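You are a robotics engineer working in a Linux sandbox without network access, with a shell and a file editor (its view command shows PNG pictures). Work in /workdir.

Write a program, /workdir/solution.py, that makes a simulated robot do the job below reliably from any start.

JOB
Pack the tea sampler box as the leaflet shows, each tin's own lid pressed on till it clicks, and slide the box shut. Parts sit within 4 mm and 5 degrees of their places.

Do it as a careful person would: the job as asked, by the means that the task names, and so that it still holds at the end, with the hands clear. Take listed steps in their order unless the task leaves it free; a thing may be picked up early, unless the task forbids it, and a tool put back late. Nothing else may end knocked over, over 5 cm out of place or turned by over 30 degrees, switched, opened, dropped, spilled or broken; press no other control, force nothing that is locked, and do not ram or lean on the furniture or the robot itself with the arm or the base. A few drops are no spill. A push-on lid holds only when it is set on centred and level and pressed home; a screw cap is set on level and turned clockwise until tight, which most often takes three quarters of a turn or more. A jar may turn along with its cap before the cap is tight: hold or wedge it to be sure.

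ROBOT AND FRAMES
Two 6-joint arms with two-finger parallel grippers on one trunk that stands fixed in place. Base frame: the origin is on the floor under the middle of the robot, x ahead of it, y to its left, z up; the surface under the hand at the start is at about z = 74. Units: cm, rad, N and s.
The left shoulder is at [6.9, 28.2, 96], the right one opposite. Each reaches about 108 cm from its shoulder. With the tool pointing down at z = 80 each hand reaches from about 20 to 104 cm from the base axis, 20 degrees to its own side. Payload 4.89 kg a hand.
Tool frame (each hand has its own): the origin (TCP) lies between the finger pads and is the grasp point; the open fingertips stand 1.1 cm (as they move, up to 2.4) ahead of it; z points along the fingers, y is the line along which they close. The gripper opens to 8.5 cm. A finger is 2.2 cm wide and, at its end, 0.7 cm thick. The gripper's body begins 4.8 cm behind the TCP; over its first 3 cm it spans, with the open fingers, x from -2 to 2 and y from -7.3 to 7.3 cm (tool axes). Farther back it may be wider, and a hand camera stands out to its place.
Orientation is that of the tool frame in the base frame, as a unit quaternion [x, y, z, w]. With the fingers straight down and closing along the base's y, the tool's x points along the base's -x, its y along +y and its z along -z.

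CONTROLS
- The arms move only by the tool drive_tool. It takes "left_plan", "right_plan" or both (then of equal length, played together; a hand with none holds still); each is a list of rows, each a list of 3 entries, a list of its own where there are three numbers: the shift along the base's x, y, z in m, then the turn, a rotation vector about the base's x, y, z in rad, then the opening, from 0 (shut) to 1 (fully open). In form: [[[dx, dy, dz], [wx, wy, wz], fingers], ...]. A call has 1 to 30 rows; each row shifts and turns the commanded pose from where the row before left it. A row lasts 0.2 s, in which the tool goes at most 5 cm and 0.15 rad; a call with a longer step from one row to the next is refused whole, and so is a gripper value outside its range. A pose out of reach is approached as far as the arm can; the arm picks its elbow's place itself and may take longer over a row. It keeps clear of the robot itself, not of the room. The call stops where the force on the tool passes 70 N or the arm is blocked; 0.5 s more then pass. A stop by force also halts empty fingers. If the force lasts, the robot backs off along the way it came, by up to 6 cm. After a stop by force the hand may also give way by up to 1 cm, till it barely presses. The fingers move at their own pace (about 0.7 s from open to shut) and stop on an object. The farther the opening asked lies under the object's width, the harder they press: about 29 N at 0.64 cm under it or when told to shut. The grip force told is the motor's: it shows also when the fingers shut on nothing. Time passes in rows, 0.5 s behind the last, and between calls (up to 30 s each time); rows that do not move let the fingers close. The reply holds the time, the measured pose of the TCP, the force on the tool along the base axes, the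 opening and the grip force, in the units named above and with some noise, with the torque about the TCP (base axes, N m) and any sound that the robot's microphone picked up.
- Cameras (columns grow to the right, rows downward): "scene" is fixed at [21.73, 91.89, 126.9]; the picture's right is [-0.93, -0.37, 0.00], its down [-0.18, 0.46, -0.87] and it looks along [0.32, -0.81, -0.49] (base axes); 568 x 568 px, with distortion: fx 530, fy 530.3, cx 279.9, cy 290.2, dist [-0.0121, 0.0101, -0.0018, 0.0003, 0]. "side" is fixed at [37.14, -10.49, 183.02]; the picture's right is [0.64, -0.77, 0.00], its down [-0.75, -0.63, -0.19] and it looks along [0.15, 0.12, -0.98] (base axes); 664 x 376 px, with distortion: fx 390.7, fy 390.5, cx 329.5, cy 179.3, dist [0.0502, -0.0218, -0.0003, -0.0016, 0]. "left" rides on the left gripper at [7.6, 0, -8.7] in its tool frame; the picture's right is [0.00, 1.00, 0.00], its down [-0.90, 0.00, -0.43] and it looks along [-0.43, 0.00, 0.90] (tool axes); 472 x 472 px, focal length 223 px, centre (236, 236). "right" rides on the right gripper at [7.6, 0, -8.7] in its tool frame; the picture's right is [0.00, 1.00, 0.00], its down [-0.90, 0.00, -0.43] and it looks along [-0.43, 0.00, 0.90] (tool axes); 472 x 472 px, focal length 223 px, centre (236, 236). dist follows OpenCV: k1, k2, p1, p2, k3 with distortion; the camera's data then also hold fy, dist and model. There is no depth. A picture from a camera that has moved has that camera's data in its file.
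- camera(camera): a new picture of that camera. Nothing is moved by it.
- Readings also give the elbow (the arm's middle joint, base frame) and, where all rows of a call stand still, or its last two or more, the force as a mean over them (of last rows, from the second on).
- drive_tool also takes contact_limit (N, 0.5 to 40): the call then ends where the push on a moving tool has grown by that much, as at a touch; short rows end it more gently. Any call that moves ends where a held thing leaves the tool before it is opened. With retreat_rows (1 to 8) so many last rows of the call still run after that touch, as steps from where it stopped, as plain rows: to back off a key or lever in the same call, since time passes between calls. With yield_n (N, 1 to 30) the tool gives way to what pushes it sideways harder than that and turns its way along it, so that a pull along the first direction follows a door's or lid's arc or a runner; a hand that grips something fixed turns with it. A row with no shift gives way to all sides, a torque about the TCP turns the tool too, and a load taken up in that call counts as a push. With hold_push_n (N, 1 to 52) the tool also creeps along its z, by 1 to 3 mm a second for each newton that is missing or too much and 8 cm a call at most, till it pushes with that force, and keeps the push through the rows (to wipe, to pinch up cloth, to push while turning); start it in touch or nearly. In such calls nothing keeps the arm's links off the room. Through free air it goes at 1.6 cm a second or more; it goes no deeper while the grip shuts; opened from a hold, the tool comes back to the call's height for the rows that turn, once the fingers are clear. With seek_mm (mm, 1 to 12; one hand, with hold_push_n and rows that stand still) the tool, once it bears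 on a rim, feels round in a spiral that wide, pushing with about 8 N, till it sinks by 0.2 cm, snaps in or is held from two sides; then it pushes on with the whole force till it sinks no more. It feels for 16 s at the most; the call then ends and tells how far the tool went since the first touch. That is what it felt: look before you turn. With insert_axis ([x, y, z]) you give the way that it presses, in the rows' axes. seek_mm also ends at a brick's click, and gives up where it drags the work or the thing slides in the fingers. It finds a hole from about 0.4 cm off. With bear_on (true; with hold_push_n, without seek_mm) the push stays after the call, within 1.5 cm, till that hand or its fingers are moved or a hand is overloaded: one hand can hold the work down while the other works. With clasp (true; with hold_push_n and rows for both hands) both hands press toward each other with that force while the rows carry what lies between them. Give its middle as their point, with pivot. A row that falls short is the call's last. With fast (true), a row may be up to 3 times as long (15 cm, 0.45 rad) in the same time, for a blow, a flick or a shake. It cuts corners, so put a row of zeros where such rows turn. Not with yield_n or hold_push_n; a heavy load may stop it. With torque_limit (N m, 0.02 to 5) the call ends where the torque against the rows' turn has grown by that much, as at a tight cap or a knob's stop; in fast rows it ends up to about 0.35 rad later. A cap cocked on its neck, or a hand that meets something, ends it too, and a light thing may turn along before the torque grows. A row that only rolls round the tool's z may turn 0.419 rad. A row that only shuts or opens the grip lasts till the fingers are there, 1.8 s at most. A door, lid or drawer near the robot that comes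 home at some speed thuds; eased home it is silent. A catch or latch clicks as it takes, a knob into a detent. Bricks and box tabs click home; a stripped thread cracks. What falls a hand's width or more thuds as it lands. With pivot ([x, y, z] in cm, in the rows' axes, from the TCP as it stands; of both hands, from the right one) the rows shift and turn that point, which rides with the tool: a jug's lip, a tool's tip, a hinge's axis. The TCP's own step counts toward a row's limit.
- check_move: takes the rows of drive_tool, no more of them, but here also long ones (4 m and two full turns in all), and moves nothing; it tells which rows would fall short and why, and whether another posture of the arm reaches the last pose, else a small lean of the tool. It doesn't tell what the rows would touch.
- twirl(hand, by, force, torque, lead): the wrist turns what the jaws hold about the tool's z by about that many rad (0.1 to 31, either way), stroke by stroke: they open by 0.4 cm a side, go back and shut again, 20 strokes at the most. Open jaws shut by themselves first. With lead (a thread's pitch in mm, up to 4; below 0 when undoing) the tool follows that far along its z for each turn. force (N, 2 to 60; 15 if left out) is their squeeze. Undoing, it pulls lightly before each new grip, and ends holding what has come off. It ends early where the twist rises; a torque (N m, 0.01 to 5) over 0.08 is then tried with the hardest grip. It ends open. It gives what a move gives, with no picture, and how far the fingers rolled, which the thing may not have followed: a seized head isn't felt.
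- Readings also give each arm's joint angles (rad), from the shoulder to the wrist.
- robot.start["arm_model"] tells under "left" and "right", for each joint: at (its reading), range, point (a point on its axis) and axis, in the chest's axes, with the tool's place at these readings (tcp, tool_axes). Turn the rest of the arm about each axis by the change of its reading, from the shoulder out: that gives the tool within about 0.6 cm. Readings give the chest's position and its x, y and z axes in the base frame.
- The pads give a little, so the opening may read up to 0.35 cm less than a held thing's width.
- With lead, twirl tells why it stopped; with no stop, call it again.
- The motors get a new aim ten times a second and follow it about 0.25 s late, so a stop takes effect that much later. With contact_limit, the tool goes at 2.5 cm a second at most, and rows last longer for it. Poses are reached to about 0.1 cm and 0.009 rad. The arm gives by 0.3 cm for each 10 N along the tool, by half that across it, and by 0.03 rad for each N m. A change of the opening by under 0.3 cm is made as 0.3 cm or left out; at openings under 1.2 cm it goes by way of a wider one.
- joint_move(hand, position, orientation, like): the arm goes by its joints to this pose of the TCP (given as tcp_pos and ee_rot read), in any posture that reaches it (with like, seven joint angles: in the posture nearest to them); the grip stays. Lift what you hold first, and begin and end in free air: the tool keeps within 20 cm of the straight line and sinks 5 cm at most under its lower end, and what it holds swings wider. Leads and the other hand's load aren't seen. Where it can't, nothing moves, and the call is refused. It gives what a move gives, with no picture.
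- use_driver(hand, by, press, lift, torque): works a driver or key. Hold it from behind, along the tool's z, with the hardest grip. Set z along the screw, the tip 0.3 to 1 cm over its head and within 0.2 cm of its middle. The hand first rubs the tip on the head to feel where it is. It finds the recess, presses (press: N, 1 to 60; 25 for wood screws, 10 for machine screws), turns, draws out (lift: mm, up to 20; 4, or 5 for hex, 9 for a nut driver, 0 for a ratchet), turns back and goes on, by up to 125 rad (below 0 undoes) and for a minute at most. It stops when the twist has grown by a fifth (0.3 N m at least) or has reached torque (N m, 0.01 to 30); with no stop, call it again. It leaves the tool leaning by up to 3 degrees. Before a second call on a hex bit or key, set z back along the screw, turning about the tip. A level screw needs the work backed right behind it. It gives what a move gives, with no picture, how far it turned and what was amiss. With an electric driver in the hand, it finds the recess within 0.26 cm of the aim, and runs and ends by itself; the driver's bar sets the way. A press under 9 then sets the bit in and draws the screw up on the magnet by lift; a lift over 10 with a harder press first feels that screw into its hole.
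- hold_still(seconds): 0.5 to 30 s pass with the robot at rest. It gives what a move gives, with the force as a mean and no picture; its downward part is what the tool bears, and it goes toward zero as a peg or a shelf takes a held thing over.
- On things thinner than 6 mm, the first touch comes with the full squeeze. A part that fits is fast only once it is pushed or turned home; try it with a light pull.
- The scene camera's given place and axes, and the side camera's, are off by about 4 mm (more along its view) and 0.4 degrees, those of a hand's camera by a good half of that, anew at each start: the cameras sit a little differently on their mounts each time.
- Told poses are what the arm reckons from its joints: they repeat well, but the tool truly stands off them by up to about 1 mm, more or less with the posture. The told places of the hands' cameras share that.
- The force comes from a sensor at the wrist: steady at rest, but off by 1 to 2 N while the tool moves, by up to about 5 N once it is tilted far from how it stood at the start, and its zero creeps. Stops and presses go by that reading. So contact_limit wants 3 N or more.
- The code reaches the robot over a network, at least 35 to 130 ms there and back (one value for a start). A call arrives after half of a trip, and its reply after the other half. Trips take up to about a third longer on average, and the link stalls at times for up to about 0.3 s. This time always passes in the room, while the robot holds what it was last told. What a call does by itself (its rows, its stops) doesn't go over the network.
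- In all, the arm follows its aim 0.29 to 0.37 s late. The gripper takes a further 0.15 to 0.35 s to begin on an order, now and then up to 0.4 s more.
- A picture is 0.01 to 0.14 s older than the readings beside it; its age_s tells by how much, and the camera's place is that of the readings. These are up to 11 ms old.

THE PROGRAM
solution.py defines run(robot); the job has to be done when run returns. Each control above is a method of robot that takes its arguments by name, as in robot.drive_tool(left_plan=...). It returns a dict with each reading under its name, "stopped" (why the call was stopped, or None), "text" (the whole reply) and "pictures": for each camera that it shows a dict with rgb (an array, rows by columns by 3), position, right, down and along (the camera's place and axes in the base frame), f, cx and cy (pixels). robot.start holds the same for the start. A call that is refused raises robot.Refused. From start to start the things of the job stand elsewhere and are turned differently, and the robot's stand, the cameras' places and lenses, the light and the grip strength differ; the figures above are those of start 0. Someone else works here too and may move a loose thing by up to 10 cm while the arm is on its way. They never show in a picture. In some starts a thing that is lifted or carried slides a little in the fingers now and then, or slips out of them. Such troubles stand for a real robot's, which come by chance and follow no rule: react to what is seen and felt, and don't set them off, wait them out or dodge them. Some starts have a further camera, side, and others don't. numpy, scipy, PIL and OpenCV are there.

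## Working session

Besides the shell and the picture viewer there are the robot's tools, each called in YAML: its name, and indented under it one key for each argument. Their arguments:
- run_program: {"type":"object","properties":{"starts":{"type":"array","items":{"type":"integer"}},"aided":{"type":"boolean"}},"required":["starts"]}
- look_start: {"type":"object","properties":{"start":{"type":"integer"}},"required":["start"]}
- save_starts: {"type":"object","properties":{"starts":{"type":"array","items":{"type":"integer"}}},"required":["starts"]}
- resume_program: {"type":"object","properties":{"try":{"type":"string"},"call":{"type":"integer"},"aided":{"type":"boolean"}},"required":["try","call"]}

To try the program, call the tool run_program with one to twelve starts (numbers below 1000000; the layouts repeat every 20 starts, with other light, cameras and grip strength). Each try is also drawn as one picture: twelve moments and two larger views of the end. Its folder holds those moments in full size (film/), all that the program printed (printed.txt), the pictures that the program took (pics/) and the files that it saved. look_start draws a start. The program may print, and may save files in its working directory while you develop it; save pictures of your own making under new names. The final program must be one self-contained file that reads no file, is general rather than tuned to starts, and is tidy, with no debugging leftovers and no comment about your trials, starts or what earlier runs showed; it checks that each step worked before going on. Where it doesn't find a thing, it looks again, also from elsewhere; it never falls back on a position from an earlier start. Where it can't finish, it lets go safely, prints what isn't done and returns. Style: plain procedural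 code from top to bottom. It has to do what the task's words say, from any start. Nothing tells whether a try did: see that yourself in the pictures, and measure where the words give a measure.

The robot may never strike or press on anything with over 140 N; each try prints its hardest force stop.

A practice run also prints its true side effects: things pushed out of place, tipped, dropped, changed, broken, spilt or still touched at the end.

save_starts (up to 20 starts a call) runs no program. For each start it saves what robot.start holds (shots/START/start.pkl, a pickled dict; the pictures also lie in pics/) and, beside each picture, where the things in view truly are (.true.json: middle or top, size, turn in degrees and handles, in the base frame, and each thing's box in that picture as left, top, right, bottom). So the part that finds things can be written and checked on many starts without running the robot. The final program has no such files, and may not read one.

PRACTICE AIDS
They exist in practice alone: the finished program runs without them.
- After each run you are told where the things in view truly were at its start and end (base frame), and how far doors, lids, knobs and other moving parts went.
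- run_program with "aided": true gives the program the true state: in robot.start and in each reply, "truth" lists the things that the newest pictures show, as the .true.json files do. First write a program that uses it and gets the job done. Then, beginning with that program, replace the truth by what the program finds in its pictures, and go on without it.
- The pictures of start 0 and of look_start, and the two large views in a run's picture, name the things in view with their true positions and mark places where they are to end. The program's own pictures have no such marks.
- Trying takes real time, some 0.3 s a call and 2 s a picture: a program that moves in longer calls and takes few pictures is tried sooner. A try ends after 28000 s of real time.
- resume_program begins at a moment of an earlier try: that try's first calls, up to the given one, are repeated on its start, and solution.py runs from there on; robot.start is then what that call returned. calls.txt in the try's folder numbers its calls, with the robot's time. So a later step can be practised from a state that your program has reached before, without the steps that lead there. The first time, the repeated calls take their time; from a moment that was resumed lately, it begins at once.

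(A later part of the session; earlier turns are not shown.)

```bash
cd /workdir; cat src/c_arm.py src/d_vision.py
```

```text
# ---------------------------------------------------------------- moving

def tool_pose(job, hand):
    pose = frame(*job.now[hand + "_tcp_pos"])
    pose[:3, :3] = Rotation.from_quat(job.now[hand + "_ee_rot"]).as_matrix()
    return pose


def opening(job, hand):
    return job.now[hand + "_gripper_width"]


def wrist_angle(hand, tool):
    """The angle of the arm's last joint, which turns 175 degrees either way."""
    x, y = backed(tool, WRIST_LENGTH)[:2, 3] - np.multiply(ARM_FOOT, (1, SIDE[hand]))
    azimuth = np.arctan2(y, x) + SIDE[hand] * np.arcsin(min(1.0, ARM_OFFSET / np.hypot(x, y)))
    ahead = np.cross(tool[:3, 2], (-np.sin(azimuth), np.cos(azimuth), 0))
    return np.degrees(np.arctan2(-ahead @ tool[:3, 1], -ahead @ tool[:3, 0]))


def way(hand, a, b, shares):
    """Poses on the straight way from a to b, turning the way round that the wrist can."""
    yaw, turn = heading(a), wrap(heading(b) - heading(a))
    turn += 360.0 * round((wrist_angle(hand, b) - wrist_angle(hand, a) - turn) / 360.0)
    first, last = (np.r_[pose[:3, 3], difference(tool_at(0, 0, 0, heading(pose)), pose)[1]] for pose in (a, b))
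    return [nudge(first + share * (last - first)) @ tool_at(0, 0, 0, yaw + share * turn) for share in shares]


def difference(a, b):
    """The shift (cm) and the turn (rad) from pose a to pose b, along the base's axes."""
    return b[:3, 3] - a[:3, 3], Rotation.from_matrix(b[:3, :3] @ a[:3, :3].T).as_rotvec()


def stretch(hand, a, b, step):
    """Poses, one a row, from a to b; long ways begin and end slowly."""
    poses = way(hand, a, b, np.linspace(0, 1, 9))
    turn = 8 * max(np.linalg.norm(turn) for _, turn in map(difference, poses, poses[1:]))
    count = max(1, int(np.ceil(max(np.linalg.norm(b[:3, 3] - a[:3, 3]) / step, turn / 0.14))))
    speeds = [0.5] + [1.0] * (count - 1) + [0.5] if count > 2 and step > 1 else [1.0] * count
    return way(hand, a, b, np.cumsum(speeds) / sum(speeds))


def route(job, hand, goals, step):
    poses = [job.aim[hand]]
    for goal in goals:
        if not np.allclose(goal, poses[-1]):
            poses += stretch(hand, poses[-1], goal, step)
    return poses[1:] or poses


def play(job, hand, poses, **options):
    """Drives a hand through the poses. Returns why it stopped, or None."""
    for first in range(0, len(poses), 30):
        chain = [job.aim[hand]] + poses[first:first + 30]
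        rows = [[(shift / 100).tolist(), turn.tolist(), job.fingers[hand] / FULL_OPENING]
                for shift, turn in map(difference, chain, chain[1:])]
        job.now = job.robot.drive_tool(**{hand + "_plan": rows}, **options)
        stopped = job.now["stopped"]
        job.clicked |= "snap" in str(job.now.get("heard"))
        job.aim[hand] = halted_aim(chain, tool_pose(job, hand)) if stopped else chain[-1]
        grip = job.grips[hand]
        if grip and ("left the tool" in str(stopped) or opening(job, hand) < max(grip.width - 0.5, 0.4 * grip.width)):
            job.aim[hand] = tool_pose(job, hand)
            job.grips[hand], job.loose[grip.name] = None, job.aim[hand] @ grip.pose
            raise Trouble(f"the {grip.name} slipped out of the fingers")
        if stopped:
            return stopped
    return None


def halted_aim(poses, reached):
    """Where on its rows the commanded pose was left by a stop."""
    fine = [a @ nudge(share * twist(a, b)) for a, b in zip(poses, poses[1:]) for share in np.linspace(0, 1, 21)]
    gaps = [np.linalg.norm(np.concatenate(difference(pose, reached)) * [1, 1, 1, 5, 5, 5]) for pose in fine]
    return fine[int(np.argmin(gaps))] if min(gaps) < 0.3 else reached


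def move(job, hand, *goals, step=4.0):
    """Through free air; the hand has to arrive."""
    for _ in range(3):
        stopped = play(job, hand, route(job, hand, goals, step))
        if stopped:
            raise Trouble(f"the {hand} hand was stopped: {stopped}")
        shift, turn = difference(tool_pose(job, hand), goals[-1])
        if np.linalg.norm(shift) < 0.3 and np.linalg.norm(turn) < 0.02:
            return
        rest(job, hand)
        job.aim[hand], goals = tool_pose(job, hand), goals[-1:]
    raise Trouble(f"the {hand} hand cannot reach its goal")


def rest(job, hand):
    play(job, hand, [job.aim[hand]])


def settle(job, hand, goal, within=0.04):
    """Ends a move in free air by taking out what the joints' dead band leaves."""
    move(job, hand, goal, step=2.0)
    for _ in range(4):
        shift = goal[:3, 3] - tool_pose(job, hand)[:3, 3]
        if np.linalg.norm(shift[:2]) < within:
            break
        play(job, hand, [frame(*(0.6 * shift)) @ job.aim[hand]])
        job.aim[hand] = frame(*(-0.3 * shift)) @ job.aim[hand]


def feel(job, hand, *goals, limit=4.0, step=0.4):
    """Moves gently until it touches something. Returns how far it then is from the last goal, else zero."""
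    if play(job, hand, route(job, hand, goals, step), contact_limit=limit):
        return float(np.linalg.norm(tool_pose(job, hand)[:3, 3] - goals[-1][:3, 3]))
    return 0.0


def set_fingers(job, hand, width):
    job.fingers[hand] = float(np.clip(width, 0.0, FULL_OPENING))
    play(job, hand, [job.aim[hand]] * 3)
    return opening(job, hand)


def let_go(job, hand, more=0.5):
    """Opens the fingers a little and draws back along them."""
    grip, job.grips[hand] = job.grips[hand], None
    if grip:
        job.loose[grip.name] = tool_pose(job, hand) @ grip.pose
    set_fingers(job, hand, opening(job, hand) + more)
    play(job, hand, route(job, hand, [backed(job.aim[hand], 5.0)], 1.5))


def things(job, but=None):
    """The poses and shapes of all that is known to be on the table."""
    found = [(job.box, FILLED_BOX), (job.rack, RACK), (job.leaflet, LEAFLET)]
    found += [(pose, PARTS[name].seen) for name, pose in job.loose.items() if name != but]
    found += [(job.box @ pose, PARTS[name].seen) for name, pose in job.packed.items() if name != but]
    return [(pose, thing) for pose, thing in found if pose is not None]


def gap(points, others, enough=3.0):
    """The least distance, up to enough, from the points to the things; below zero if a point is inside one."""
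    least = enough
    for pose, thing in others:
        low, high = thing.blocks[:, 0::2], thing.blocks[:, 1::2]
        local = (points - pose[:3, 3]) @ pose[:3, :3]
        local = local[((local > low.min(0) - enough) & (local < high.max(0) + enough)).all(1), None]
        if len(local):
            outside = np.maximum(low - local, local - high)
            least = min(least, (np.linalg.norm(np.maximum(outside, 0), axis=2) + np.minimum(outside.max(2), 0)).min())
    return least


def leaflet_gap(job, points):
    return gap(points, [] if job.leaflet is None else [(job.leaflet, LEAFLET)])


def bulk(job, hand):
    """Points of the hand and of what it holds, in the tool's frame."""
    grip, points = job.grips[hand], hand_shape(job.fingers[hand]).edges[::3, :3]
    return np.vstack([points, apply(grip.pose, corners_of(PARTS[grip.name].seen))]) if grip else points


def detour(job, grip, start, end):
    """A corner for the way from start to end that keeps the carried part from passing over the box and other parts."""
    offset = apply(grip.pose, PARTS[grip.name].middle)
    first, last = apply(start, offset), apply(end, offset)
    others = np.array([pose[:2, 3] for pose in job.loose.values() if pose is not None] + [(0, 0)])

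    def cost(corner):
        points = np.vstack([np.linspace(first, corner, 20), np.linspace(corner, last, 20)])
        over_parts = np.linalg.norm(points[:, None, :2] - others, axis=2).min(1) < 5.0
        over_walls = (np.abs(apply(inverse(job.box), points)[:, :2]) < (14.0, 8.7)).all(1)
        weights = 1 + 3 * over_parts + 6 * over_walls + 20 * (points[:, 0] < WORK_AREA[0] + 14)
        blocked = leaflet_gap(job, points - (0, 0, 3)) < 3.0
        return weights[1:] @ np.linalg.norm(np.diff(points, axis=0), axis=1) + 1000 * blocked

    corners = [(first + last) / 2] + [last + point for radius in (7, 11, 16) for point in circle(radius, 0, 24)[:, :3]]
    corner = min(corners, key=cost)
    before, after = np.linalg.norm(corner - first), np.linalg.norm(last - corner)
    pose = way(grip.hand, start, end, [before / (before + after + 1e-6)])[0]
    return frame(*(corner - apply(pose, offset))[:2]) @ pose


def travel(job, hand, goal):
    """Up, across above the things on the table and clear of the leaflet, and down."""
    points, grip = bulk(job, hand), job.grips[hand]
    job.parked[hand] = False
    for height in job.table[hand] + (CLEAR_HEIGHT if grip else CLEAR_HEIGHT + 3) + np.arange(0, 24, 3):
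        start, end = (raised(pose, max(0.0, height - apply(pose, points)[:, 2].min())) for pose in (job.aim[hand], goal))
        goals = [start, detour(job, grip, start, end), end] if grip else [start, end]
        swept = np.vstack([apply(pose, points) for a, b in zip(goals, goals[1:]) for pose in way(hand, a, b, np.linspace(0, 1, 9))])
        sag = max(0.0, height - 0.3 - swept[:, 2].min())
        if leaflet_gap(job, swept + (0, 0, sag)) > 1.3:
            break
    move(job, hand, *[raised(pose, sag) for pose in goals], goal, step=3.0 if grip else 4.5)


def park(job, hand):
    if not job.parked[hand]:
        travel(job, hand, tool_at(36.0, SIDE[hand] * 48.0, job.table[hand] + 32.0))
        job.parked[hand] = True


def hand_for(job, pose):
    """The hand on that side of the table; the other one gets out of its way."""
    hand = "left" if pose[1, 3] > 0 else "right"
    if abs(pose[1, 3]) < 12 and job.parked[hand] and not job.parked[OTHER[hand]]:
        hand = OTHER[hand]
    park(job, OTHER[hand])
    return hand


# ---------------------------------------------------------------- seeing

def camera_pose(picture):
    axes = np.array([picture["right"], picture["down"], picture["along"]], float).T
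    pose = frame(*picture["position"])
    pose[:3, :3] = Rotation.from_matrix(axes).as_matrix()
    return pose


def take(job, hand):
    """A picture from a hand's camera, with the tool's pose and opening at that moment."""
    picture = job.robot.camera(camera=hand)["pictures"][hand]
    return SimpleNamespace(hand=hand, rgb=cv2.GaussianBlur(np.asarray(picture["rgb"], np.float32), (0, 0), 0.7),
                           tool=camera_pose(picture) @ inverse(job.told_mount[hand]), width=opening(job, hand),
                           f=picture["f"], centre=np.array([picture["cx"], picture["cy"]]) - 0.5)


def eye(job, view):
    return view.tool @ job.mount[view.hand]


def pixels(view, points):
    """Where points in the camera's frame show."""
    return view.centre + view.f * points[..., :2] / np.maximum(points[..., 2:], 0.1)


def sample(image, at):
    at = np.asarray(at, np.float32)
    return cv2.remap(image, at[..., 0], at[..., 1], cv2.INTER_CUBIC, borderMode=cv2.BORDER_REPLICATE)


def hidden(origin, points, blocks):
    """Which points the blocks hide from an eye at origin."""
    rays = origin - points
    rays[np.abs(rays) < 1e-9] = 1e-9
    low = (blocks[None, :, 0::2] + 0.04 - points[:, None]) / rays[:, None]
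    high = (blocks[None, :, 1::2] - 0.04 - points[:, None]) / rays[:, None]
    enter, leave = np.minimum(low, high).max(2), np.maximum(low, high).min(2)
    return ((leave > enter) & (leave > 0) & (enter < 1)).any(1)


def in_sight(job, view, points, covers=()):
    """Which points (base frame) the picture shows. Covers are the poses and shapes of things that may be in the way."""
    camera = eye(job, view)
    at = pixels(view, apply(inverse(camera), points))
    seen = (at.min(1) > 5) & (at.max(1) < len(view.rgb) - 6)
    for pose, blocks in [(view.tool, gripper_blocks(view.width))] + [(pose, thing.blocks) for pose, thing in covers]:
        seen &= ~hidden(apply(inverse(pose), camera[:3, 3]), apply(inverse(pose), points), blocks)
    return seen


def edges_in_sight(job, view, thing, pose, covers=()):
    points = thing.edges[:, :3]
    seen = in_sight(job, view, apply(pose, points), [(pose, thing), *covers])
    if thing.outline:
        beyond = 2 * points - apply(inverse(pose), eye(job, view)[:3, 3])
        seen &= ~hidden(beyond, points, thing.blocks) | (thing.edges[:, 6] == THIN_LINE)
    return thing.edges[seen]


def find_edges(view, to_camera, edges, reach):
    """Looks across each edge for its step in colour or its thin line. Returns the pixel, the normal and a weight."""
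    at = pixels(view, apply(to_camera, edges[:, :3]))
    along = unit(pixels(view, apply(to_camera, edges[:, :3] + 0.02 * edges[:, 3:6])) - at)
    normal = along[:, ::-1] * [1, -1]
    offsets = np.arange(-reach - 2, reach + 2.01, 0.25)
    across = at[:, None] + offsets[None, :, None] * normal[:, None]
    profile = sum(sample(view.rgb, across + k * along[:, None]) for k in (-1.2, 0, 1.2)) / 3
    change, offsets = profile[:, 8:-4] - profile[:, 4:-8], offsets[7:-7]
    steps = np.linalg.norm(change, axis=2) * ((change.sum(2) <= 0) | (edges[:, 6:] != DARK_ON_LEFT))
    lines = np.sqrt(np.maximum(((profile[:, 6:-6] - profile[:, :-12]) * (profile[:, 6:-6] - profile[:, 12:])).sum(2), 0))
    slope = np.where(edges[:, 6:] == THIN_LINE, 2 * lines, steps)
    before, middle, after = slope[:, :-2], slope[:, 1:-1], slope[:, 2:]
    score = np.where((middle > before) & (middle >= after), middle * np.exp(-0.85 * (offsets / reach) ** 2), 0)
    best = np.arange(len(at)), score.argmax(1)
    vertex = (before[best] - after[best]) / (2 * (before[best] - 2 * middle[best] + after[best]) - 1e-6)
    found = at + (offsets[best[1]] + 0.25 * np.clip(vertex, -0.5, 0.5))[:, None] * normal
    return found, normal, np.where(score[best] > 2.5, np.minimum(1.0, middle[best] / 14), 0) ** 2


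def align(terms, layout, spread, reaches, guess=0.0):
    """Finds the unknowns that lay edges onto pictures. Terms are pairs of a view and edges; layout(unknowns) gives
    each term's transform into its camera. Returns the unknowns and, for each term, which edges are confirmed."""
    spread = np.array(spread, float)
    x = np.zeros(len(spread)) + guess
    for reach in reaches:
        found = [find_edges(view, to_camera, edges, reach)
                 for (view, edges), to_camera in zip(terms, layout(x * spread))]
        strength = np.concatenate([weights for _, _, weights in found])

        def misses(trial):
            return np.concatenate([((pixels(view, apply(to_camera, edges[:, :3])) - at) * normal).sum(1) for
                                   (view, edges), to_camera, (at, normal, _) in zip(terms, layout(trial * spread), found)])

        slopes = np.stack([(misses(x + step) - misses(x)) / 0.01 for step in 0.01 * np.eye(len(x))], 1)
        for _ in range(5):
            miss = misses(x)
            weighted = slopes.T * strength / (1 + (miss / (0.28 * reach)) ** 2)
            x = x - np.linalg.solve(weighted @ slopes + 0.5 * np.eye(len(x)), weighted @ miss + 0.5 * x)
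    confirmed = (np.abs(misses(x)) < 0.8) & (strength > 0.1)
    return x * spread, np.split(confirmed, np.cumsum([len(edges) for _, edges in terms])[:-1])


def fit(job, views, thing, pose, spread, reaches=(4, 2.5, 1.5), covers=()):
    """Refines a thing's pose. Spread tells how far each shift and turn (rad), in its own frame, may be off.
    Returns the pose and the share of its edges that the pictures confirm."""
    terms = [(view, edges_in_sight(job, view, thing, pose, covers)) for view in views]
    terms = [(view, edges) for view, edges in terms if len(edges) >= 6]
    if not terms:
        return pose, 0.0
    to_cameras = [inverse(eye(job, view)) @ pose for view, _ in terms]
    step, confirmed = align(terms, lambda x: [to_camera @ nudge(x) for to_camera in to_cameras], spread, reaches)
    return pose @ nudge(step), float(np.concatenate(confirmed).mean())


def fit_widely(job, views, thing, pose, spread, offsets, covers=()):
    """The best of several fits that begin at these offsets from the pose."""
    trials = [fit(job, views, thing, pose @ offset, spread, (5, 3, 1.5), covers) for offset in [np.eye(4), *offsets]]
    return max(trials, key=lambda trial: trial[1] + 0.03 * (trial is trials[0]))


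def viewpoint(point, height, yaw, ahead=9.0):
    """The tool pose whose camera, that high above the point, sees it so many degrees ahead of straight down."""
    return tool_at(*point[:2], point[2] + height - 8.7, yaw) @ frame(x=height * np.tan(np.radians(ahead)) - 7.6)


def look(job, hand, tool):
    travel(job, hand, tool)
    rest(job, hand)
    return take(job, hand)


def calibrate_on_fingers(job, hand, views):
    """Works out how the camera sits on its hand from the open fingers."""
    terms, mount = [(view, OPEN_PADS) for view in views], job.told_mount[hand]
    trials = [align(terms, lambda x: [inverse(mount @ nudge(x))] * len(terms), MOUNT_SPREAD, (5, 3.5, 2.5, 1.5),
                    [a, b, 0, 0, 0, 0]) for a in (0, -1, 1) for b in (0, -1, 1)]
    job.mount[hand] = mount @ nudge(max(trials, key=lambda trial: np.mean(trial[1]))[0])


def calibrate_on_box(job, hand, views):
    """Refines that with several sights of the empty box. Returns the share of its edges that are confirmed."""
    mount, box = job.mount[hand], job.box
    terms = [(view, OPEN_PADS) for view in views] * 2
    terms += [(view, edges_in_sight(job, view, EMPTY_BOX, box)) for view in views]

    def layout(x):
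        to_camera = inverse(mount @ nudge(x[:6]))
        placed = box @ nudge([*x[6:9], 0, 0, x[9]])
        return [to_camera] * 2 * len(views) + [to_camera @ inverse(view.tool) @ placed for view in views]

    x, confirmed = align(terms, layout, MOUNT_SPREAD + [1.0, 1.0, 1.0, 0.05], (4, 2.5, 1.5, 1.5))
    job.mount[hand], job.box = mount @ nudge(x[:6]), box @ nudge([*x[6:9], 0, 0, x[9]])
    job.table[hand] = job.box[2, 3]
    return float(np.concatenate(confirmed[-len(views):]).mean())
```

```bash
cd /workdir; cat src/e_search.py
```

```text
# ---------------------------------------------------------------- finding things

def clear_at(job, view, at):
    """1 for the pixels (a 2-d array of them) that lie in the picture and clear of the fingers."""
    coarse = np.stack(np.meshgrid(*[np.arange(0, len(view.rgb), 4.0)] * 2), -1)
    rays = np.dstack([(coarse - view.centre) / view.f, np.ones(coarse.shape[:2])])
    clear = in_sight(job, view, apply(eye(job, view), 30 * rays.reshape(-1, 3))).reshape(coarse.shape[:2])
    return cv2.remap(np.uint8(clear), at[..., 0] / 4, at[..., 1] / 4, cv2.INTER_NEAREST)


def from_above(job, view, xs, ys, z):
    """The picture laid onto a level grid at height z, and where on it the view is clear."""
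    camera = eye(job, view)
    points = apply(inverse(camera), np.stack(np.broadcast_arrays(xs[:, None], ys[None, :], z), -1))
    at = pixels(view, points).astype(np.float32)
    blur = 0.4 * view.f * (xs[1] - xs[0]) / (camera[2, 3] - z)
    return sample(cv2.GaussianBlur(view.rgb, (0, 0), blur), at), clear_at(job, view, at)


def edge_map(job, views, xs, ys, z):
    """The edges at height z on which the views agree, as complex numbers with twice the edge's direction."""
    total, count = 0, 0
    for view in views:
        image, clear = from_above(job, view, xs, ys, z)
        along_x, along_y = np.gradient(image, axis=(0, 1))
        field = -((along_x + 1j * along_y) ** 2).sum(2)
        total, count = total + clear * field / (np.abs(field) + 60), count + clear
    return gaussian_filter(total / (count + 0.2), 1.0).astype(np.complex64)


def search(job, views, thing, area, count, turn=360.0):
    """The likeliest poses of a thing that stands on the table within an area (x0, x1, y0, y1), with their scores."""
    table = job.table[views[0].hand]
    edges = thing.edges[(np.abs(thing.edges[:, 5]) < 0.5) & (thing.edges[:, 2] > 0.2) & (thing.edges[:, 6] != THIN_LINE)]
    edges = edges[::1 + len(edges) // 120]
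    places, ways, levels = edges[:, 0] + 1j * edges[:, 1], edges[:, 3] + 1j * edges[:, 4], np.round(2 * edges[:, 2]) / 2
    pad = int(4 * np.abs(places).max()) + 2
    xs, ys = (np.arange(low - pad / 4, high + pad / 4, 0.25) for low, high in (area[:2], area[2:]))
    maps = {level: edge_map(job, views, xs, ys, table + edges[levels == level, 2].mean()) for level in set(levels)}
    yaws = np.linspace(0, turn, max(1, int(np.radians(turn) * pad / 3)), endpoint=False)
    scores = []
    for spin in np.exp(1j * np.radians(yaws)):
        cells = np.round(4 * np.c_[(spin * places).real, (spin * places).imag]).astype(int)
        scores.append(sum((maps[level][pad + i:i - pad:2, pad + j:j - pad:2] * np.complex64(np.conj(spin * way) ** 2)).real
                          for (i, j), way, level in zip(cells, ways, levels)) / len(edges))
    scores = np.array(scores)
    peaks = np.argwhere((scores == maximum_filter(scores, (7, 9, 9), mode=("wrap", "nearest", "nearest"))) & (scores > 0.05))
    peaks = sorted(peaks, key=lambda peak: -scores[tuple(peak)])[:count]
    return [(frame(xs[pad + 2 * i], ys[pad + 2 * j], table, yaws[k]), scores[k, i, j]) for k, i, j in peaks]


def best_fit(job, views, thing, area, turn=360.0):
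    """The pose of a thing within an area, and how sure it is (0 to 1)."""
    best = None, 0.0
    for pose, score in search(job, views, thing, area, 3, turn):
        pose, support = fit(job, views, thing, pose, [0.5, 0.5, 0, 0, 0, 0.05 * (turn > 0)])
        best = max(best, (pose, (score + support) / 2), key=lambda found: found[1])
    return best


def around(pose, reach):
    x, y = pose[:2, 3]
    return x - reach, x + reach, y - reach, y + reach


def colours_at(job, view, points):
    points = points[in_sight(job, view, points)]
    return sample(view.rgb, pixels(view, apply(inverse(eye(job, view)), points))[None])[0] if len(points) else points


def tint(job, views, pose, z):
    """The colour on top of a round thing in the view with the least glare, and the share of it that glare leaves."""
    points = apply(pose, np.vstack([circle(radius, z, 12)[:, :3] for radius in (0.6, 1.0, 1.4)]))
    seen = [colours_at(job, view, points) / job.grey[view.hand] for view in views]
    colours = [np.median(colours, 0) for colours in seen if len(colours) == len(points)] or [np.ones(3)]
    colour = min(colours, key=min) + 0.03
    return np.log(colour[[0, 2]] / colour[1]), min(1.0, (0.62 / colour.min()) ** 2)


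def mismatch(name, colour, strength):
    """How far a colour is from that of the named tin or cap; another one's is about 1 away."""
    return np.linalg.norm(colour - strength * np.array(COLOURS[name])) / (0.25 if name.endswith("tin") else 0.9)


def over_box(job, pose):
    x, y, _ = np.abs(apply(inverse(job.box), pose[:3, 3]))
    return x < 12.5 and y < 7.5


def find_round_things(job, views, names):
    """Shares out the round things in the views among the named tins and caps."""
    spots = []
    for kind, thing, z in (("tin", TIN, TIN_HEIGHT - 0.5), ("cap", CAP, CAP_HEIGHT)):
        for pose, score in search(job, views, thing, WORK_AREA, 40, 0.0):
            if score > 0.33 and not over_box(job, pose):
                spot = next((spot for spot in spots if any(apart(pose, seen[0]) < 3.5 for seen in spot.values())), None)
                if spot is None:
                    spots.append(spot := {})
                spot.setdefault(kind, (pose, score, *tint(job, views, pose, z)))
    costs = np.zeros((len(names), len(spots) + len(names)))
    for row, name in enumerate(names):
        for column, spot in enumerate(spots):
            if name[-3:] in spot:
                _, score, colour, strength = spot[name[-3:]]
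                least = 0.25 if name.endswith("tin") else 0.42
                costs[row, column] = min(0.0, least - score + 0.4 * mismatch(name, colour, strength) ** 2)
    return {names[row]: spots[column][names[row][-3:]][0]
            for row, column in zip(*linear_sum_assignment(costs)) if costs[row, column] < 0}


def find_loose_things(job, views):
    """Updates the places of the loose parts that stand upright on the table or in the rack. Returns their names."""
    found = find_round_things(job, views, [name for name in job.loose if name in COLOURS])
    racked = [name for name in DIVIDERS if name in job.loose and (job.rack is None or name not in job.lost)]
    if racked:
        rack, sure = best_fit(job, views, rack_shape(racked), WORK_AREA if job.rack is None else around(job.rack, 12))
        if sure > 0.5:
            job.rack = rack
            found.update({name: rack @ rack_place(name) for name in racked})
    for name in {"scoop", "sliding lid"} & set(job.loose):
        pose, sure = best_fit(job, views, PARTS[name].seen, WORK_AREA)
        if sure > 0.5 and not over_box(job, pose):
            found[name] = pose
    job.loose.update(found)
    return set(found)


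def find_box(job, views, area):
    """Once parts hide the marks on its floor, the box's ends are told apart by how it stood before."""
    pose, sure = best_fit(job, views, EMPTY_BOX if job.box is None else FILLED_BOX, area)
    if sure > 0.5:
        turned = job.box is not None and abs(wrap(yaw_of(pose) - yaw_of(job.box))) > 90
        job.box = pose @ frame(yaw=180.0 * turned)
    return sure > 0.5


def overview(job, hand, shift):
    """Pictures of this hand's half of the table."""
    park(job, OTHER[hand])
    job.fingers[hand] = FULL_OPENING
    return [look(job, hand, tool_at(x + shift, SIDE[hand] * (y - shift), job.table[hand] + 35.0))
            for x, y in ((78, 24), (64, 33), (50, 20), (37, 32))]


def table_colour(job, views):
    points = np.array([(x, y, job.table[views[0].hand]) for x in range(45, 75, 2) for y in range(-35, 36, 2)])
    return np.median(np.vstack([colours_at(job, view, points) for view in views]), 0)


def survey(job, shifts):
    """Finds the box, the leaflet and the loose parts, looking again from elsewhere while one is missing."""
    views = []
    for shift in shifts:
        for hand in HANDS:
            own = overview(job, hand, shift)
            if hand not in job.grey:
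                calibrate_on_fingers(job, hand, own)
                job.grey[hand] = table_colour(job, own)
            views += own
        if not find_box(job, views, WORK_AREA):
            continue
        leaflet, sure = best_fit(job, views, LEAFLET, (job.box[0, 3], WORK_AREA[1], -45, 45))
        job.leaflet = leaflet if sure > 0.5 else job.leaflet
        job.lost = set(job.loose) - find_loose_things(job, views)
        if not job.lost:
            break
    if job.box is None:
        raise Trouble("cannot find the box")


def calibrate(job, hand):
    park(job, OTHER[hand])
    centre = apply(job.box, (0, 0, 3.0))
    for turn in (0, 30):
        views = [look(job, hand, viewpoint(centre, height, yaw + turn)) for height, yaw in ((36, 0), (24, 80), (24, -80), (22, 0))]
        if find_box(job, views[:1], around(job.box, 12)) and calibrate_on_box(job, hand, views) > 0.7:
            return
        centre = apply(job.box, (0, 0, 3.0))
    raise Trouble("cannot measure the box")


def refind_box(job, views, covers=()):
    """Follows the small shifts of the box, as this hand reckons its place. Returns whether it is still there."""
    box = raised(job.box, job.table[views[0].hand] - job.box[2, 3])
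    offsets = [frame(x, y) for x, y in ((0.6, 0), (-0.6, 0), (0, 0.6), (0, -0.6))]
    box, support = fit_widely(job, views, FILLED_BOX, box, [0.5, 0.5, 0, 0, 0, 0.03], offsets, covers)
    if support > 0.55:
        job.box = box
    return support > 0.55


# ---------------------------------------------------------------- finding a part that lies askew

VOXEL = 0.25


def edge_field(job, views, corner, size, known):
    """A matrix M for each cell of a block of space: d M d tells how well the views agree on an edge along d there.
    Cells on the known things are left empty."""
    points = corner + VOXEL * np.indices(size, np.float32).reshape(3, -1).T
    field, count = np.zeros((len(points), 3, 3), np.float32), 0.5
    for view in views:
        camera = eye(job, view)
        local = apply(inverse(camera), points).astype(np.float32)
        at = pixels(view, local).astype(np.float32).reshape(size[0], -1, 2)
        along_y, along_x = np.gradient(cv2.GaussianBlur(view.rgb, (0, 0), 0.6), axis=(0, 1))
        doubled = ((along_x + 1j * along_y) ** 2).sum(2)
        doubled /= np.abs(doubled) + 30
        doubled = (sample(np.float32(doubled.real), at) + 1j * sample(np.float32(doubled.imag), at)).ravel()
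        cos, sin, clear = np.cos(np.angle(doubled) / 2), np.sin(np.angle(doubled) / 2), clear_at(job, view, at).ravel()
        normal = unit(np.c_[cos, sin, -(cos * local[:, 0] + sin * local[:, 1]) / local[:, 2]])
        for sign, vectors in ((1, np.cross(normal, unit(local))), (-1, normal)):
            vectors = np.float32(vectors @ camera[:3, :3].T * np.sqrt(np.abs(doubled) * clear)[:, None])
            field += sign * vectors[:, :, None] * vectors[:, None, :]
        count = count + clear
    for pose, thing in known:
        local = apply(inverse(pose), points)
        near = np.flatnonzero(((local > corners_of(thing).min(0) - 0.2) & (local < corners_of(thing).max(0) + 0.2)).all(1))
        for block in thing.blocks:
            field[near[((local[near] > block[0::2] - 0.15) & (local[near] < block[1::2] + 0.15)).all(1)]] = 0
    return (field / np.float32(np.maximum(count, 3))[:, None, None]).reshape(*size, 3, 3)


def edge_scores(field, corner, edges, turns, places):
    """How well the field bears out the edges, for many poses at once. Edges under the table count against a pose."""
    scores = []
    for first in range(0, len(turns), 5000):
        turned = np.float32(turns[first:first + 5000].as_matrix()).transpose(0, 2, 1)
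        ways = np.float32(edges[:, 3:6]) @ turned
        cells = np.round((np.float32(edges[:, :3]) @ turned + places[first:first + 5000, None] - corner) / VOXEL).astype(int)
        inside = ((cells >= 0) & (cells < field.shape[:3])).all(2)
        values = np.einsum("pei,peij,pej->pe", ways, field[tuple((cells * inside[..., None]).transpose(2, 0, 1))], ways)
        scores.append((values * inside - (cells[..., 2] < -2)).mean(1))
    return np.concatenate(scores)


def likely_poses(field, corner, part, count):
    """Lays the part's edges at random onto the strongest edges in the field, then improves the best of those poses."""
    chance = np.random.default_rng(0)
    edges = part.whole.edges[chance.permutation(len(part.whole.edges))[:70]] - [*part.middle, 0, 0, 0, 0]
    cells = np.argwhere((field ** 2).sum((3, 4)) > 0.08)
    if len(cells) < 30:
        return []
    strengths, ways = np.linalg.eigh(field[tuple(cells.T)])
    seeds = chance.choice(np.argsort(-strengths[:, 2])[:2500], 200000)
    own, seen = edges[chance.integers(len(edges), size=len(seeds))], ways[seeds, :, 2]
    turns = (Rotation.from_rotvec(seen * chance.uniform(-np.pi, np.pi, (len(seeds), 1)))
             * Rotation.from_rotvec(np.pi * unit(own[:, 3:6] + seen * chance.choice((-1, 1), (len(seeds), 1)))))
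    places = corner + VOXEL * cells[seeds] - turns.apply(own[:, :3])
    best = np.argsort(-edge_scores(field, corner, edges, turns, places))[:400]
    turns, places, size = turns[best], places[best], np.abs(edges[:, :3]).max()
    scores = edge_scores(field, corner, edges, turns, places)
    for scatter in np.linspace(0.25, 0.04, 150):
        tried_turns = Rotation.from_rotvec(chance.normal(0, scatter / size, places.shape)) * turns
        tried_places = places + chance.normal(0, 0.7 * scatter, places.shape)
        tried = edge_scores(field, corner, edges, tried_turns, tried_places)
        better = tried > scores
        turns = Rotation.from_quat(np.where(better[:, None], tried_turns.as_quat(), turns.as_quat()))
        places[better], scores[better] = tried_places[better], tried[better]
    poses = []
    for index in np.argsort(-scores):
        pose = nudge(np.r_[places[index], turns[index].as_rotvec()])
        if len(poses) < count and all(np.linalg.norm((pose - other)[:3, 3]) > 0.7 for other in poses):
            poses.append(pose)
    return poses


def find_askew(job, views, name, place):
    """The pose of a part that lies anyhow near a place, or None."""
    part, known, table = PARTS[name], things(job, name), job.table[views[0].hand]
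    corner = np.array([place[0, 3] - 14, place[1, 3] - 14, table + 0.3])
    field = edge_field(job, views, corner, (112, 112, 40), known)
    covers = [(pose, thing) for pose, thing in known if apart(pose, place) < 28]
    best = None, 0.0
    for middle in likely_poses(field, corner, part, 6):
        for flip in (frame(), frame(yaw=180), frame(pitch=180), frame(roll=180)):
            pose = middle @ flip @ frame(*-part.middle)
            for reaches in ((3, 2), (2, 1.5)):
                pose, support = fit(job, views, part.whole, pose, [0.3, 0.3, 0.3, 0.1, 0.1, 0.1], reaches, covers)
            points = apply(pose, part.whole.edges[:, :3])
            room = min(gap(points, known), points[:, 2].min() - table)
            best = max(best, (pose, support - max(0.0, abs(room) - 0.3)), key=lambda found: found[1])
    return best[0] if best[1] > 0.45 else None


def relocate(job, name):
    """Looks over the whole table, then closely and from all sides wherever the part may be."""
    last = job.loose[name]
    survey(job, [0.0])
    places = [frame(x, y) for x in (42, 60, 78) for y in range(-45, 46, 18)]
    places.sort(key=lambda place: apart(place, job.box if last is None else last))
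    places = [job.loose[name]] * (name not in job.lost) + [last] * (last is not None) + places
    for place in places:
        hand = hand_for(job, place)
        point, job.fingers[hand] = (*place[:2, 3], job.table[hand] + 2), FULL_OPENING
        ahead = -wrist_angle(hand, tool_at(*point))
        tools = [viewpoint(point, 23, ahead + turn, 14) for turn in (-144, -72, 0, 72, 144)]
        views = [look(job, hand, tool) for tool in tools if leaflet_gap(job, apply(tool, bulk(job, hand))) > 2]
        if len(views) >= 3:
            refind_box(job, views)
            pose = find_askew(job, views, name, place)
            if pose is not None:
                job.loose[name] = pose
                job.lost.discard(name)
                return
    raise Trouble(f"cannot find the {name}")
```

```bash
cd /workdir; cat src/f_grip.py
```

```text
# ---------------------------------------------------------------- picking up

def strain(hand, tool):
    """Grows as the wrist comes near to its limit and as the tool leans."""
    angle = abs(wrist_angle(hand, tool))
    return max(0.0, angle - 145) / 10 + angle / 2000 + tilt_of(tool @ DOWN) / 100


def ease_of(job, hand, name, tool, width):
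    """How easily the hand takes a part of this width at this pose, and the opening to come with. None if it can't."""
    others, own = things(job, name), [(job.loose[name], PARTS[name].whole)]
    shut = apply(tool, hand_shape(width).edges[:, :3])
    if (tilt_of(tool @ DOWN) > 50 or abs(wrist_angle(hand, tool)) > 168 or shut[:, 2].min() < job.table[hand] + 0.03
            or gap(shut, others, 0.1) < 0.02):
        return None
    choices = []
    for wide in (width + 1.5, width + 1.0, width + 0.5):
        points = apply(tool, hand_shape(wide).edges[:, :3])
        room, play_room = gap(points - 0.3 * tool[:3, 2], others, 1.5), gap(points, own, 1.0)
        if play_room > 0.1 and room > 0.02:
            choices.append((min(room, play_room) + 0.3 * room - strain(hand, tool), wide))
        if room > play_room > 0.5:
            break
    return max(choices, default=None)


def best_seat(job, hand, name, hold):
    """The seat that is easiest to reach with this hold, and what it costs."""
    def cost(seat):
        tool = job.box @ seat @ hold
        return strain(hand, tool) + max(0.0, 2.0 - leaflet_gap(job, apply(tool, hand_shape(FULL_OPENING).edges[::3, :3])))

    seat = min(PARTS[name].seats, key=cost)
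    return seat, cost(seat) + 2.0 * (hold[2, 3] - PARTS[name].holds[0][2, 3])


def choose_hold(job, hand, name):
    """The easiest hold from which a part can be put in, as its spin, the hold and the opening; None if there is none."""
    choices = []
    for hold in PARTS[name].holds:
        cost = best_seat(job, hand, name, hold)[1]
        for spin in PARTS[name].spins:
            ease = ease_of(job, hand, name, job.loose[name] @ frame(yaw=spin) @ hold, PARTS[name].width)
            if ease:
                choices.append((ease[0] - cost, frame(yaw=spin), hold, ease[1]))
    return max(choices, key=lambda choice: choice[0])[1:] if choices else None


def spot(job, hand, name, level):
    """Measures a part that stands at this level, close to where it was seen last."""
    view, part, pose = take(job, hand), PARTS[name], job.loose[name]
    pose = frame(*pose[:2, 3], job.table[hand] + level, yaw_of(pose))
    offsets = [frame(x, y) for x, y in ((0.4, 0), (-0.4, 0), (0, 0.4), (0, -0.4))] + [frame(yaw=180)] * (part.kind == "long")
    pose, support = fit_widely(job, [view], part.seen, pose, [0.5, 0.5, 0, 0, 0, 0.05 * (name not in COLOURS)], offsets,
                               [(job.box, FILLED_BOX)])
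    if support < 0.6:
        raise Trouble(f"the {name} is not where it was")
    turned = abs(wrap(yaw_of(pose) - yaw_of(job.loose[name]))) > 90
    job.loose[name] = pose
    return turned


def grasp(job, hand, name, hold, width):
    """Closes the fingers on a part, coming in along them. The pads centre it and turn it flat against themselves."""
    goal = job.loose[name] @ hold
    settle(job, hand, backed(goal, 2.0), 0.08)
    if feel(job, hand, goal, limit=5.0) < 0.2:
        x, _, z, _, pitch, _ = twist(tool_pose(job, hand), goal)
        wide, found = job.fingers[hand], set_fingers(job, hand, width - 0.8)
        if abs(found - width + 0.05) < 0.3 and found > 0.4 * width:
            del job.loose[name]
            job.grips[hand] = SimpleNamespace(name=name, hand=hand, width=found, pose=nudge([x, 0, z, 0, pitch, 0]) @ inverse(hold))
            return job.grips[hand]
        set_fingers(job, hand, wide)
    play(job, hand, route(job, hand, [backed(goal, 5.0)], 1.5))
    raise Trouble(f"the fingers missed the {name}")


def fetch(job, name):
    """Takes a part in a hold from which it can be put in. Returns the grip."""
    part, pose = PARTS[name], job.loose[name]
    hand = hand_for(job, job.box @ frame(30.0) if part.kind == "lid" else pose)
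    choice = choose_hold(job, hand, name)
    if choice is None:
        return fetch_askew(job, hand_for(job, pose), name)
    spin, hold, job.fingers[hand] = choice
    job.loose[name], level = pose @ spin, FLOOR * (name in DIVIDERS)
    travel(job, hand, backed(job.loose[name] @ hold, 6.0))
    if tilt_of(pose) < 4 and abs(pose[2, 3] - job.table[hand] - level) < 0.3 and not over_box(job, pose):
        if spot(job, hand, name, level):
            return fetch(job, name)
    grip = grasp(job, hand, name, hold, part.width)
    grip.seat = best_seat(job, hand, name, hold)[0]
    if name in DIVIDERS:
        feel(job, hand, backed(job.aim[hand], 1.6), limit=10.0)
    return grip


def pinches_on(job, hand, name):
    """All ways to take a part as it lies, the easiest first, as their ease, the hold, the width and the opening."""
    pose, found = job.loose[name], []
    for (point, axis, width), sign in product(PARTS[name].pinches, (1, -1)):
        across = sign * pose[:3, :3] @ axis
        if abs(across[2]) < 0.75:
            down, upright = unit(across[2] * across - (0, 0, 1)), frame(*apply(pose, point))
            upright[:3, :3] = np.c_[np.cross(across, down), across, down]
            for swing, depth in product((0, -20, 20, -40, 40), (0.14, 0.4, 0.9)):
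                tool = backed(upright @ frame(pitch=swing), tip_length(width) - depth)
                ease = ease_of(job, hand, name, tool, width)
                if ease:
                    found.append((ease[0] + depth, inverse(pose) @ tool, width, ease[1]))
    return sorted(found, key=lambda pinch: -pinch[0])


def free_spot(job, name):
    """A place on the middle of the table with room around it."""
    others = things(job, name)
    spots = [np.array([x, y, job.box[2, 3] + 1]) for x in range(44, 72, 3) for y in range(-33, 34, 3)]
    return max(spots, key=lambda point: gap(point[None], others, 11.0) - 0.05 * abs(point[1]) - 0.02 * point[0])


def meeting_pose(giver, name, pinch, hold, point):
    """Where a part is passed on above a point: both tools lean alike, each from its own side, their cameras high."""
    across = SIDE[giver] * unit(hold[:3, 2] - pinch[:3, 2])
    up = 0.1 * (pinch[:3, 0] + hold[:3, 0]) - pinch[:3, 2] - hold[:3, 2]
    up, turn = unit(up - (up @ across) * across), np.eye(4)
    turn[:3, :3] = np.cross(across, up), across, up
    lean = max(tilt_of(turn @ tool @ DOWN) for tool in (pinch, hold))
    return frame(*point[:2], point[2] + CLEAR_HEIGHT + 2 + max(0.0, lean - 50) / 3) @ turn @ frame(*-PARTS[name].middle)


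def plan_handover(job, giver, name, pinches):
    """The best pinch from which the other hand can take over, with that hand's hold, its spin and the meeting pose."""
    part, taker, point, plans = PARTS[name], OTHER[giver], free_spot(job, name), []
    taking = hand_shape(part.width + 1.8)
    holds = [(hold, best_seat(job, taker, name, hold)[1]) for hold in part.holds if hold[2, 3] == part.holds[0][2, 3]]
    for pinch, (hold, cost), spin in product(pinches[:80], holds, part.spins):
        ease, first, width, _ = pinch
        second, giving = frame(yaw=spin) @ hold, hand_shape(width + 1.0)
        if first[:3, 2] @ second[:3, 2] < 0.6:
            room = min(gap(apply(second, taking.edges[::2, :3]), [(first, giving)], 1.5),
                       gap(apply(first, giving.edges[::2, :3]), [(second, taking)], 1.5))
            if room > 0.3:
                meeting = meeting_pose(giver, name, first, second, point)
                strains = strain(giver, meeting @ first) + strain(taker, meeting @ second)
                plans.append((ease + room - cost - strains, pinch, hold, frame(yaw=spin), meeting))
    return max(plans, key=lambda plan: plan[0])[1:] if plans else None


def fetch_askew(job, giver, name):
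    """Takes a part as it lies and passes it to the other hand the right way round. Returns that hand's grip."""
    pinches, taker = pinches_on(job, giver, name), OTHER[giver]
    if not pinches:
        raise Trouble(f"the fingers cannot get at the {name}")
    pinch, hold, spin, meeting = plan_handover(job, giver, name, pinches) or (pinches[0], None, None, None)
    _, first, width, job.fingers[giver] = pinch
    travel(job, giver, backed(job.loose[name] @ first, 6.0))
    given = grasp(job, giver, name, first, width)
    feel(job, giver, backed(job.aim[giver], 1.5), limit=10.0)
    if hold is None:
        raise Trouble(f"the {name} has to be laid down and taken again")
    travel(job, giver, meeting @ inverse(given.pose))
    job.loose[name], job.fingers[taker] = tool_pose(job, giver) @ given.pose @ spin, PARTS[name].width + 1.8
    travel(job, taker, backed(job.loose[name] @ hold, 8.0))
    grip = grasp(job, taker, name, hold, PARTS[name].width)
    grip.seat, job.grips[giver] = best_seat(job, taker, name, hold)[0], None
    let_go(job, giver, 1.0)
    move(job, giver, backed(job.aim[giver], 6.0))
    park(job, giver)
    return grip


def free_hands(job):
    """Lays what the hands hold on a free place on the table."""
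    for hand in HANDS:
        grip = job.grips[hand]
        if grip and job.grips[OTHER[hand]] is None:
            park(job, OTHER[hand])
            tool = job.aim[hand] if tilt_of(job.aim[hand] @ DOWN) < 30 else tool_at(*job.aim[hand][:3, 3], heading(job.aim[hand]))
            shift = free_spot(job, grip.name)[:2] - apply(tool @ grip.pose, PARTS[grip.name].middle)[:2]
            goal = frame(*shift, job.table[hand] - apply(tool, bulk(job, hand))[:, 2].min()) @ tool
            travel(job, hand, raised(goal, 2.0))
            feel(job, hand, goal)
        if grip:
            let_go(job, hand, 1.0)
```

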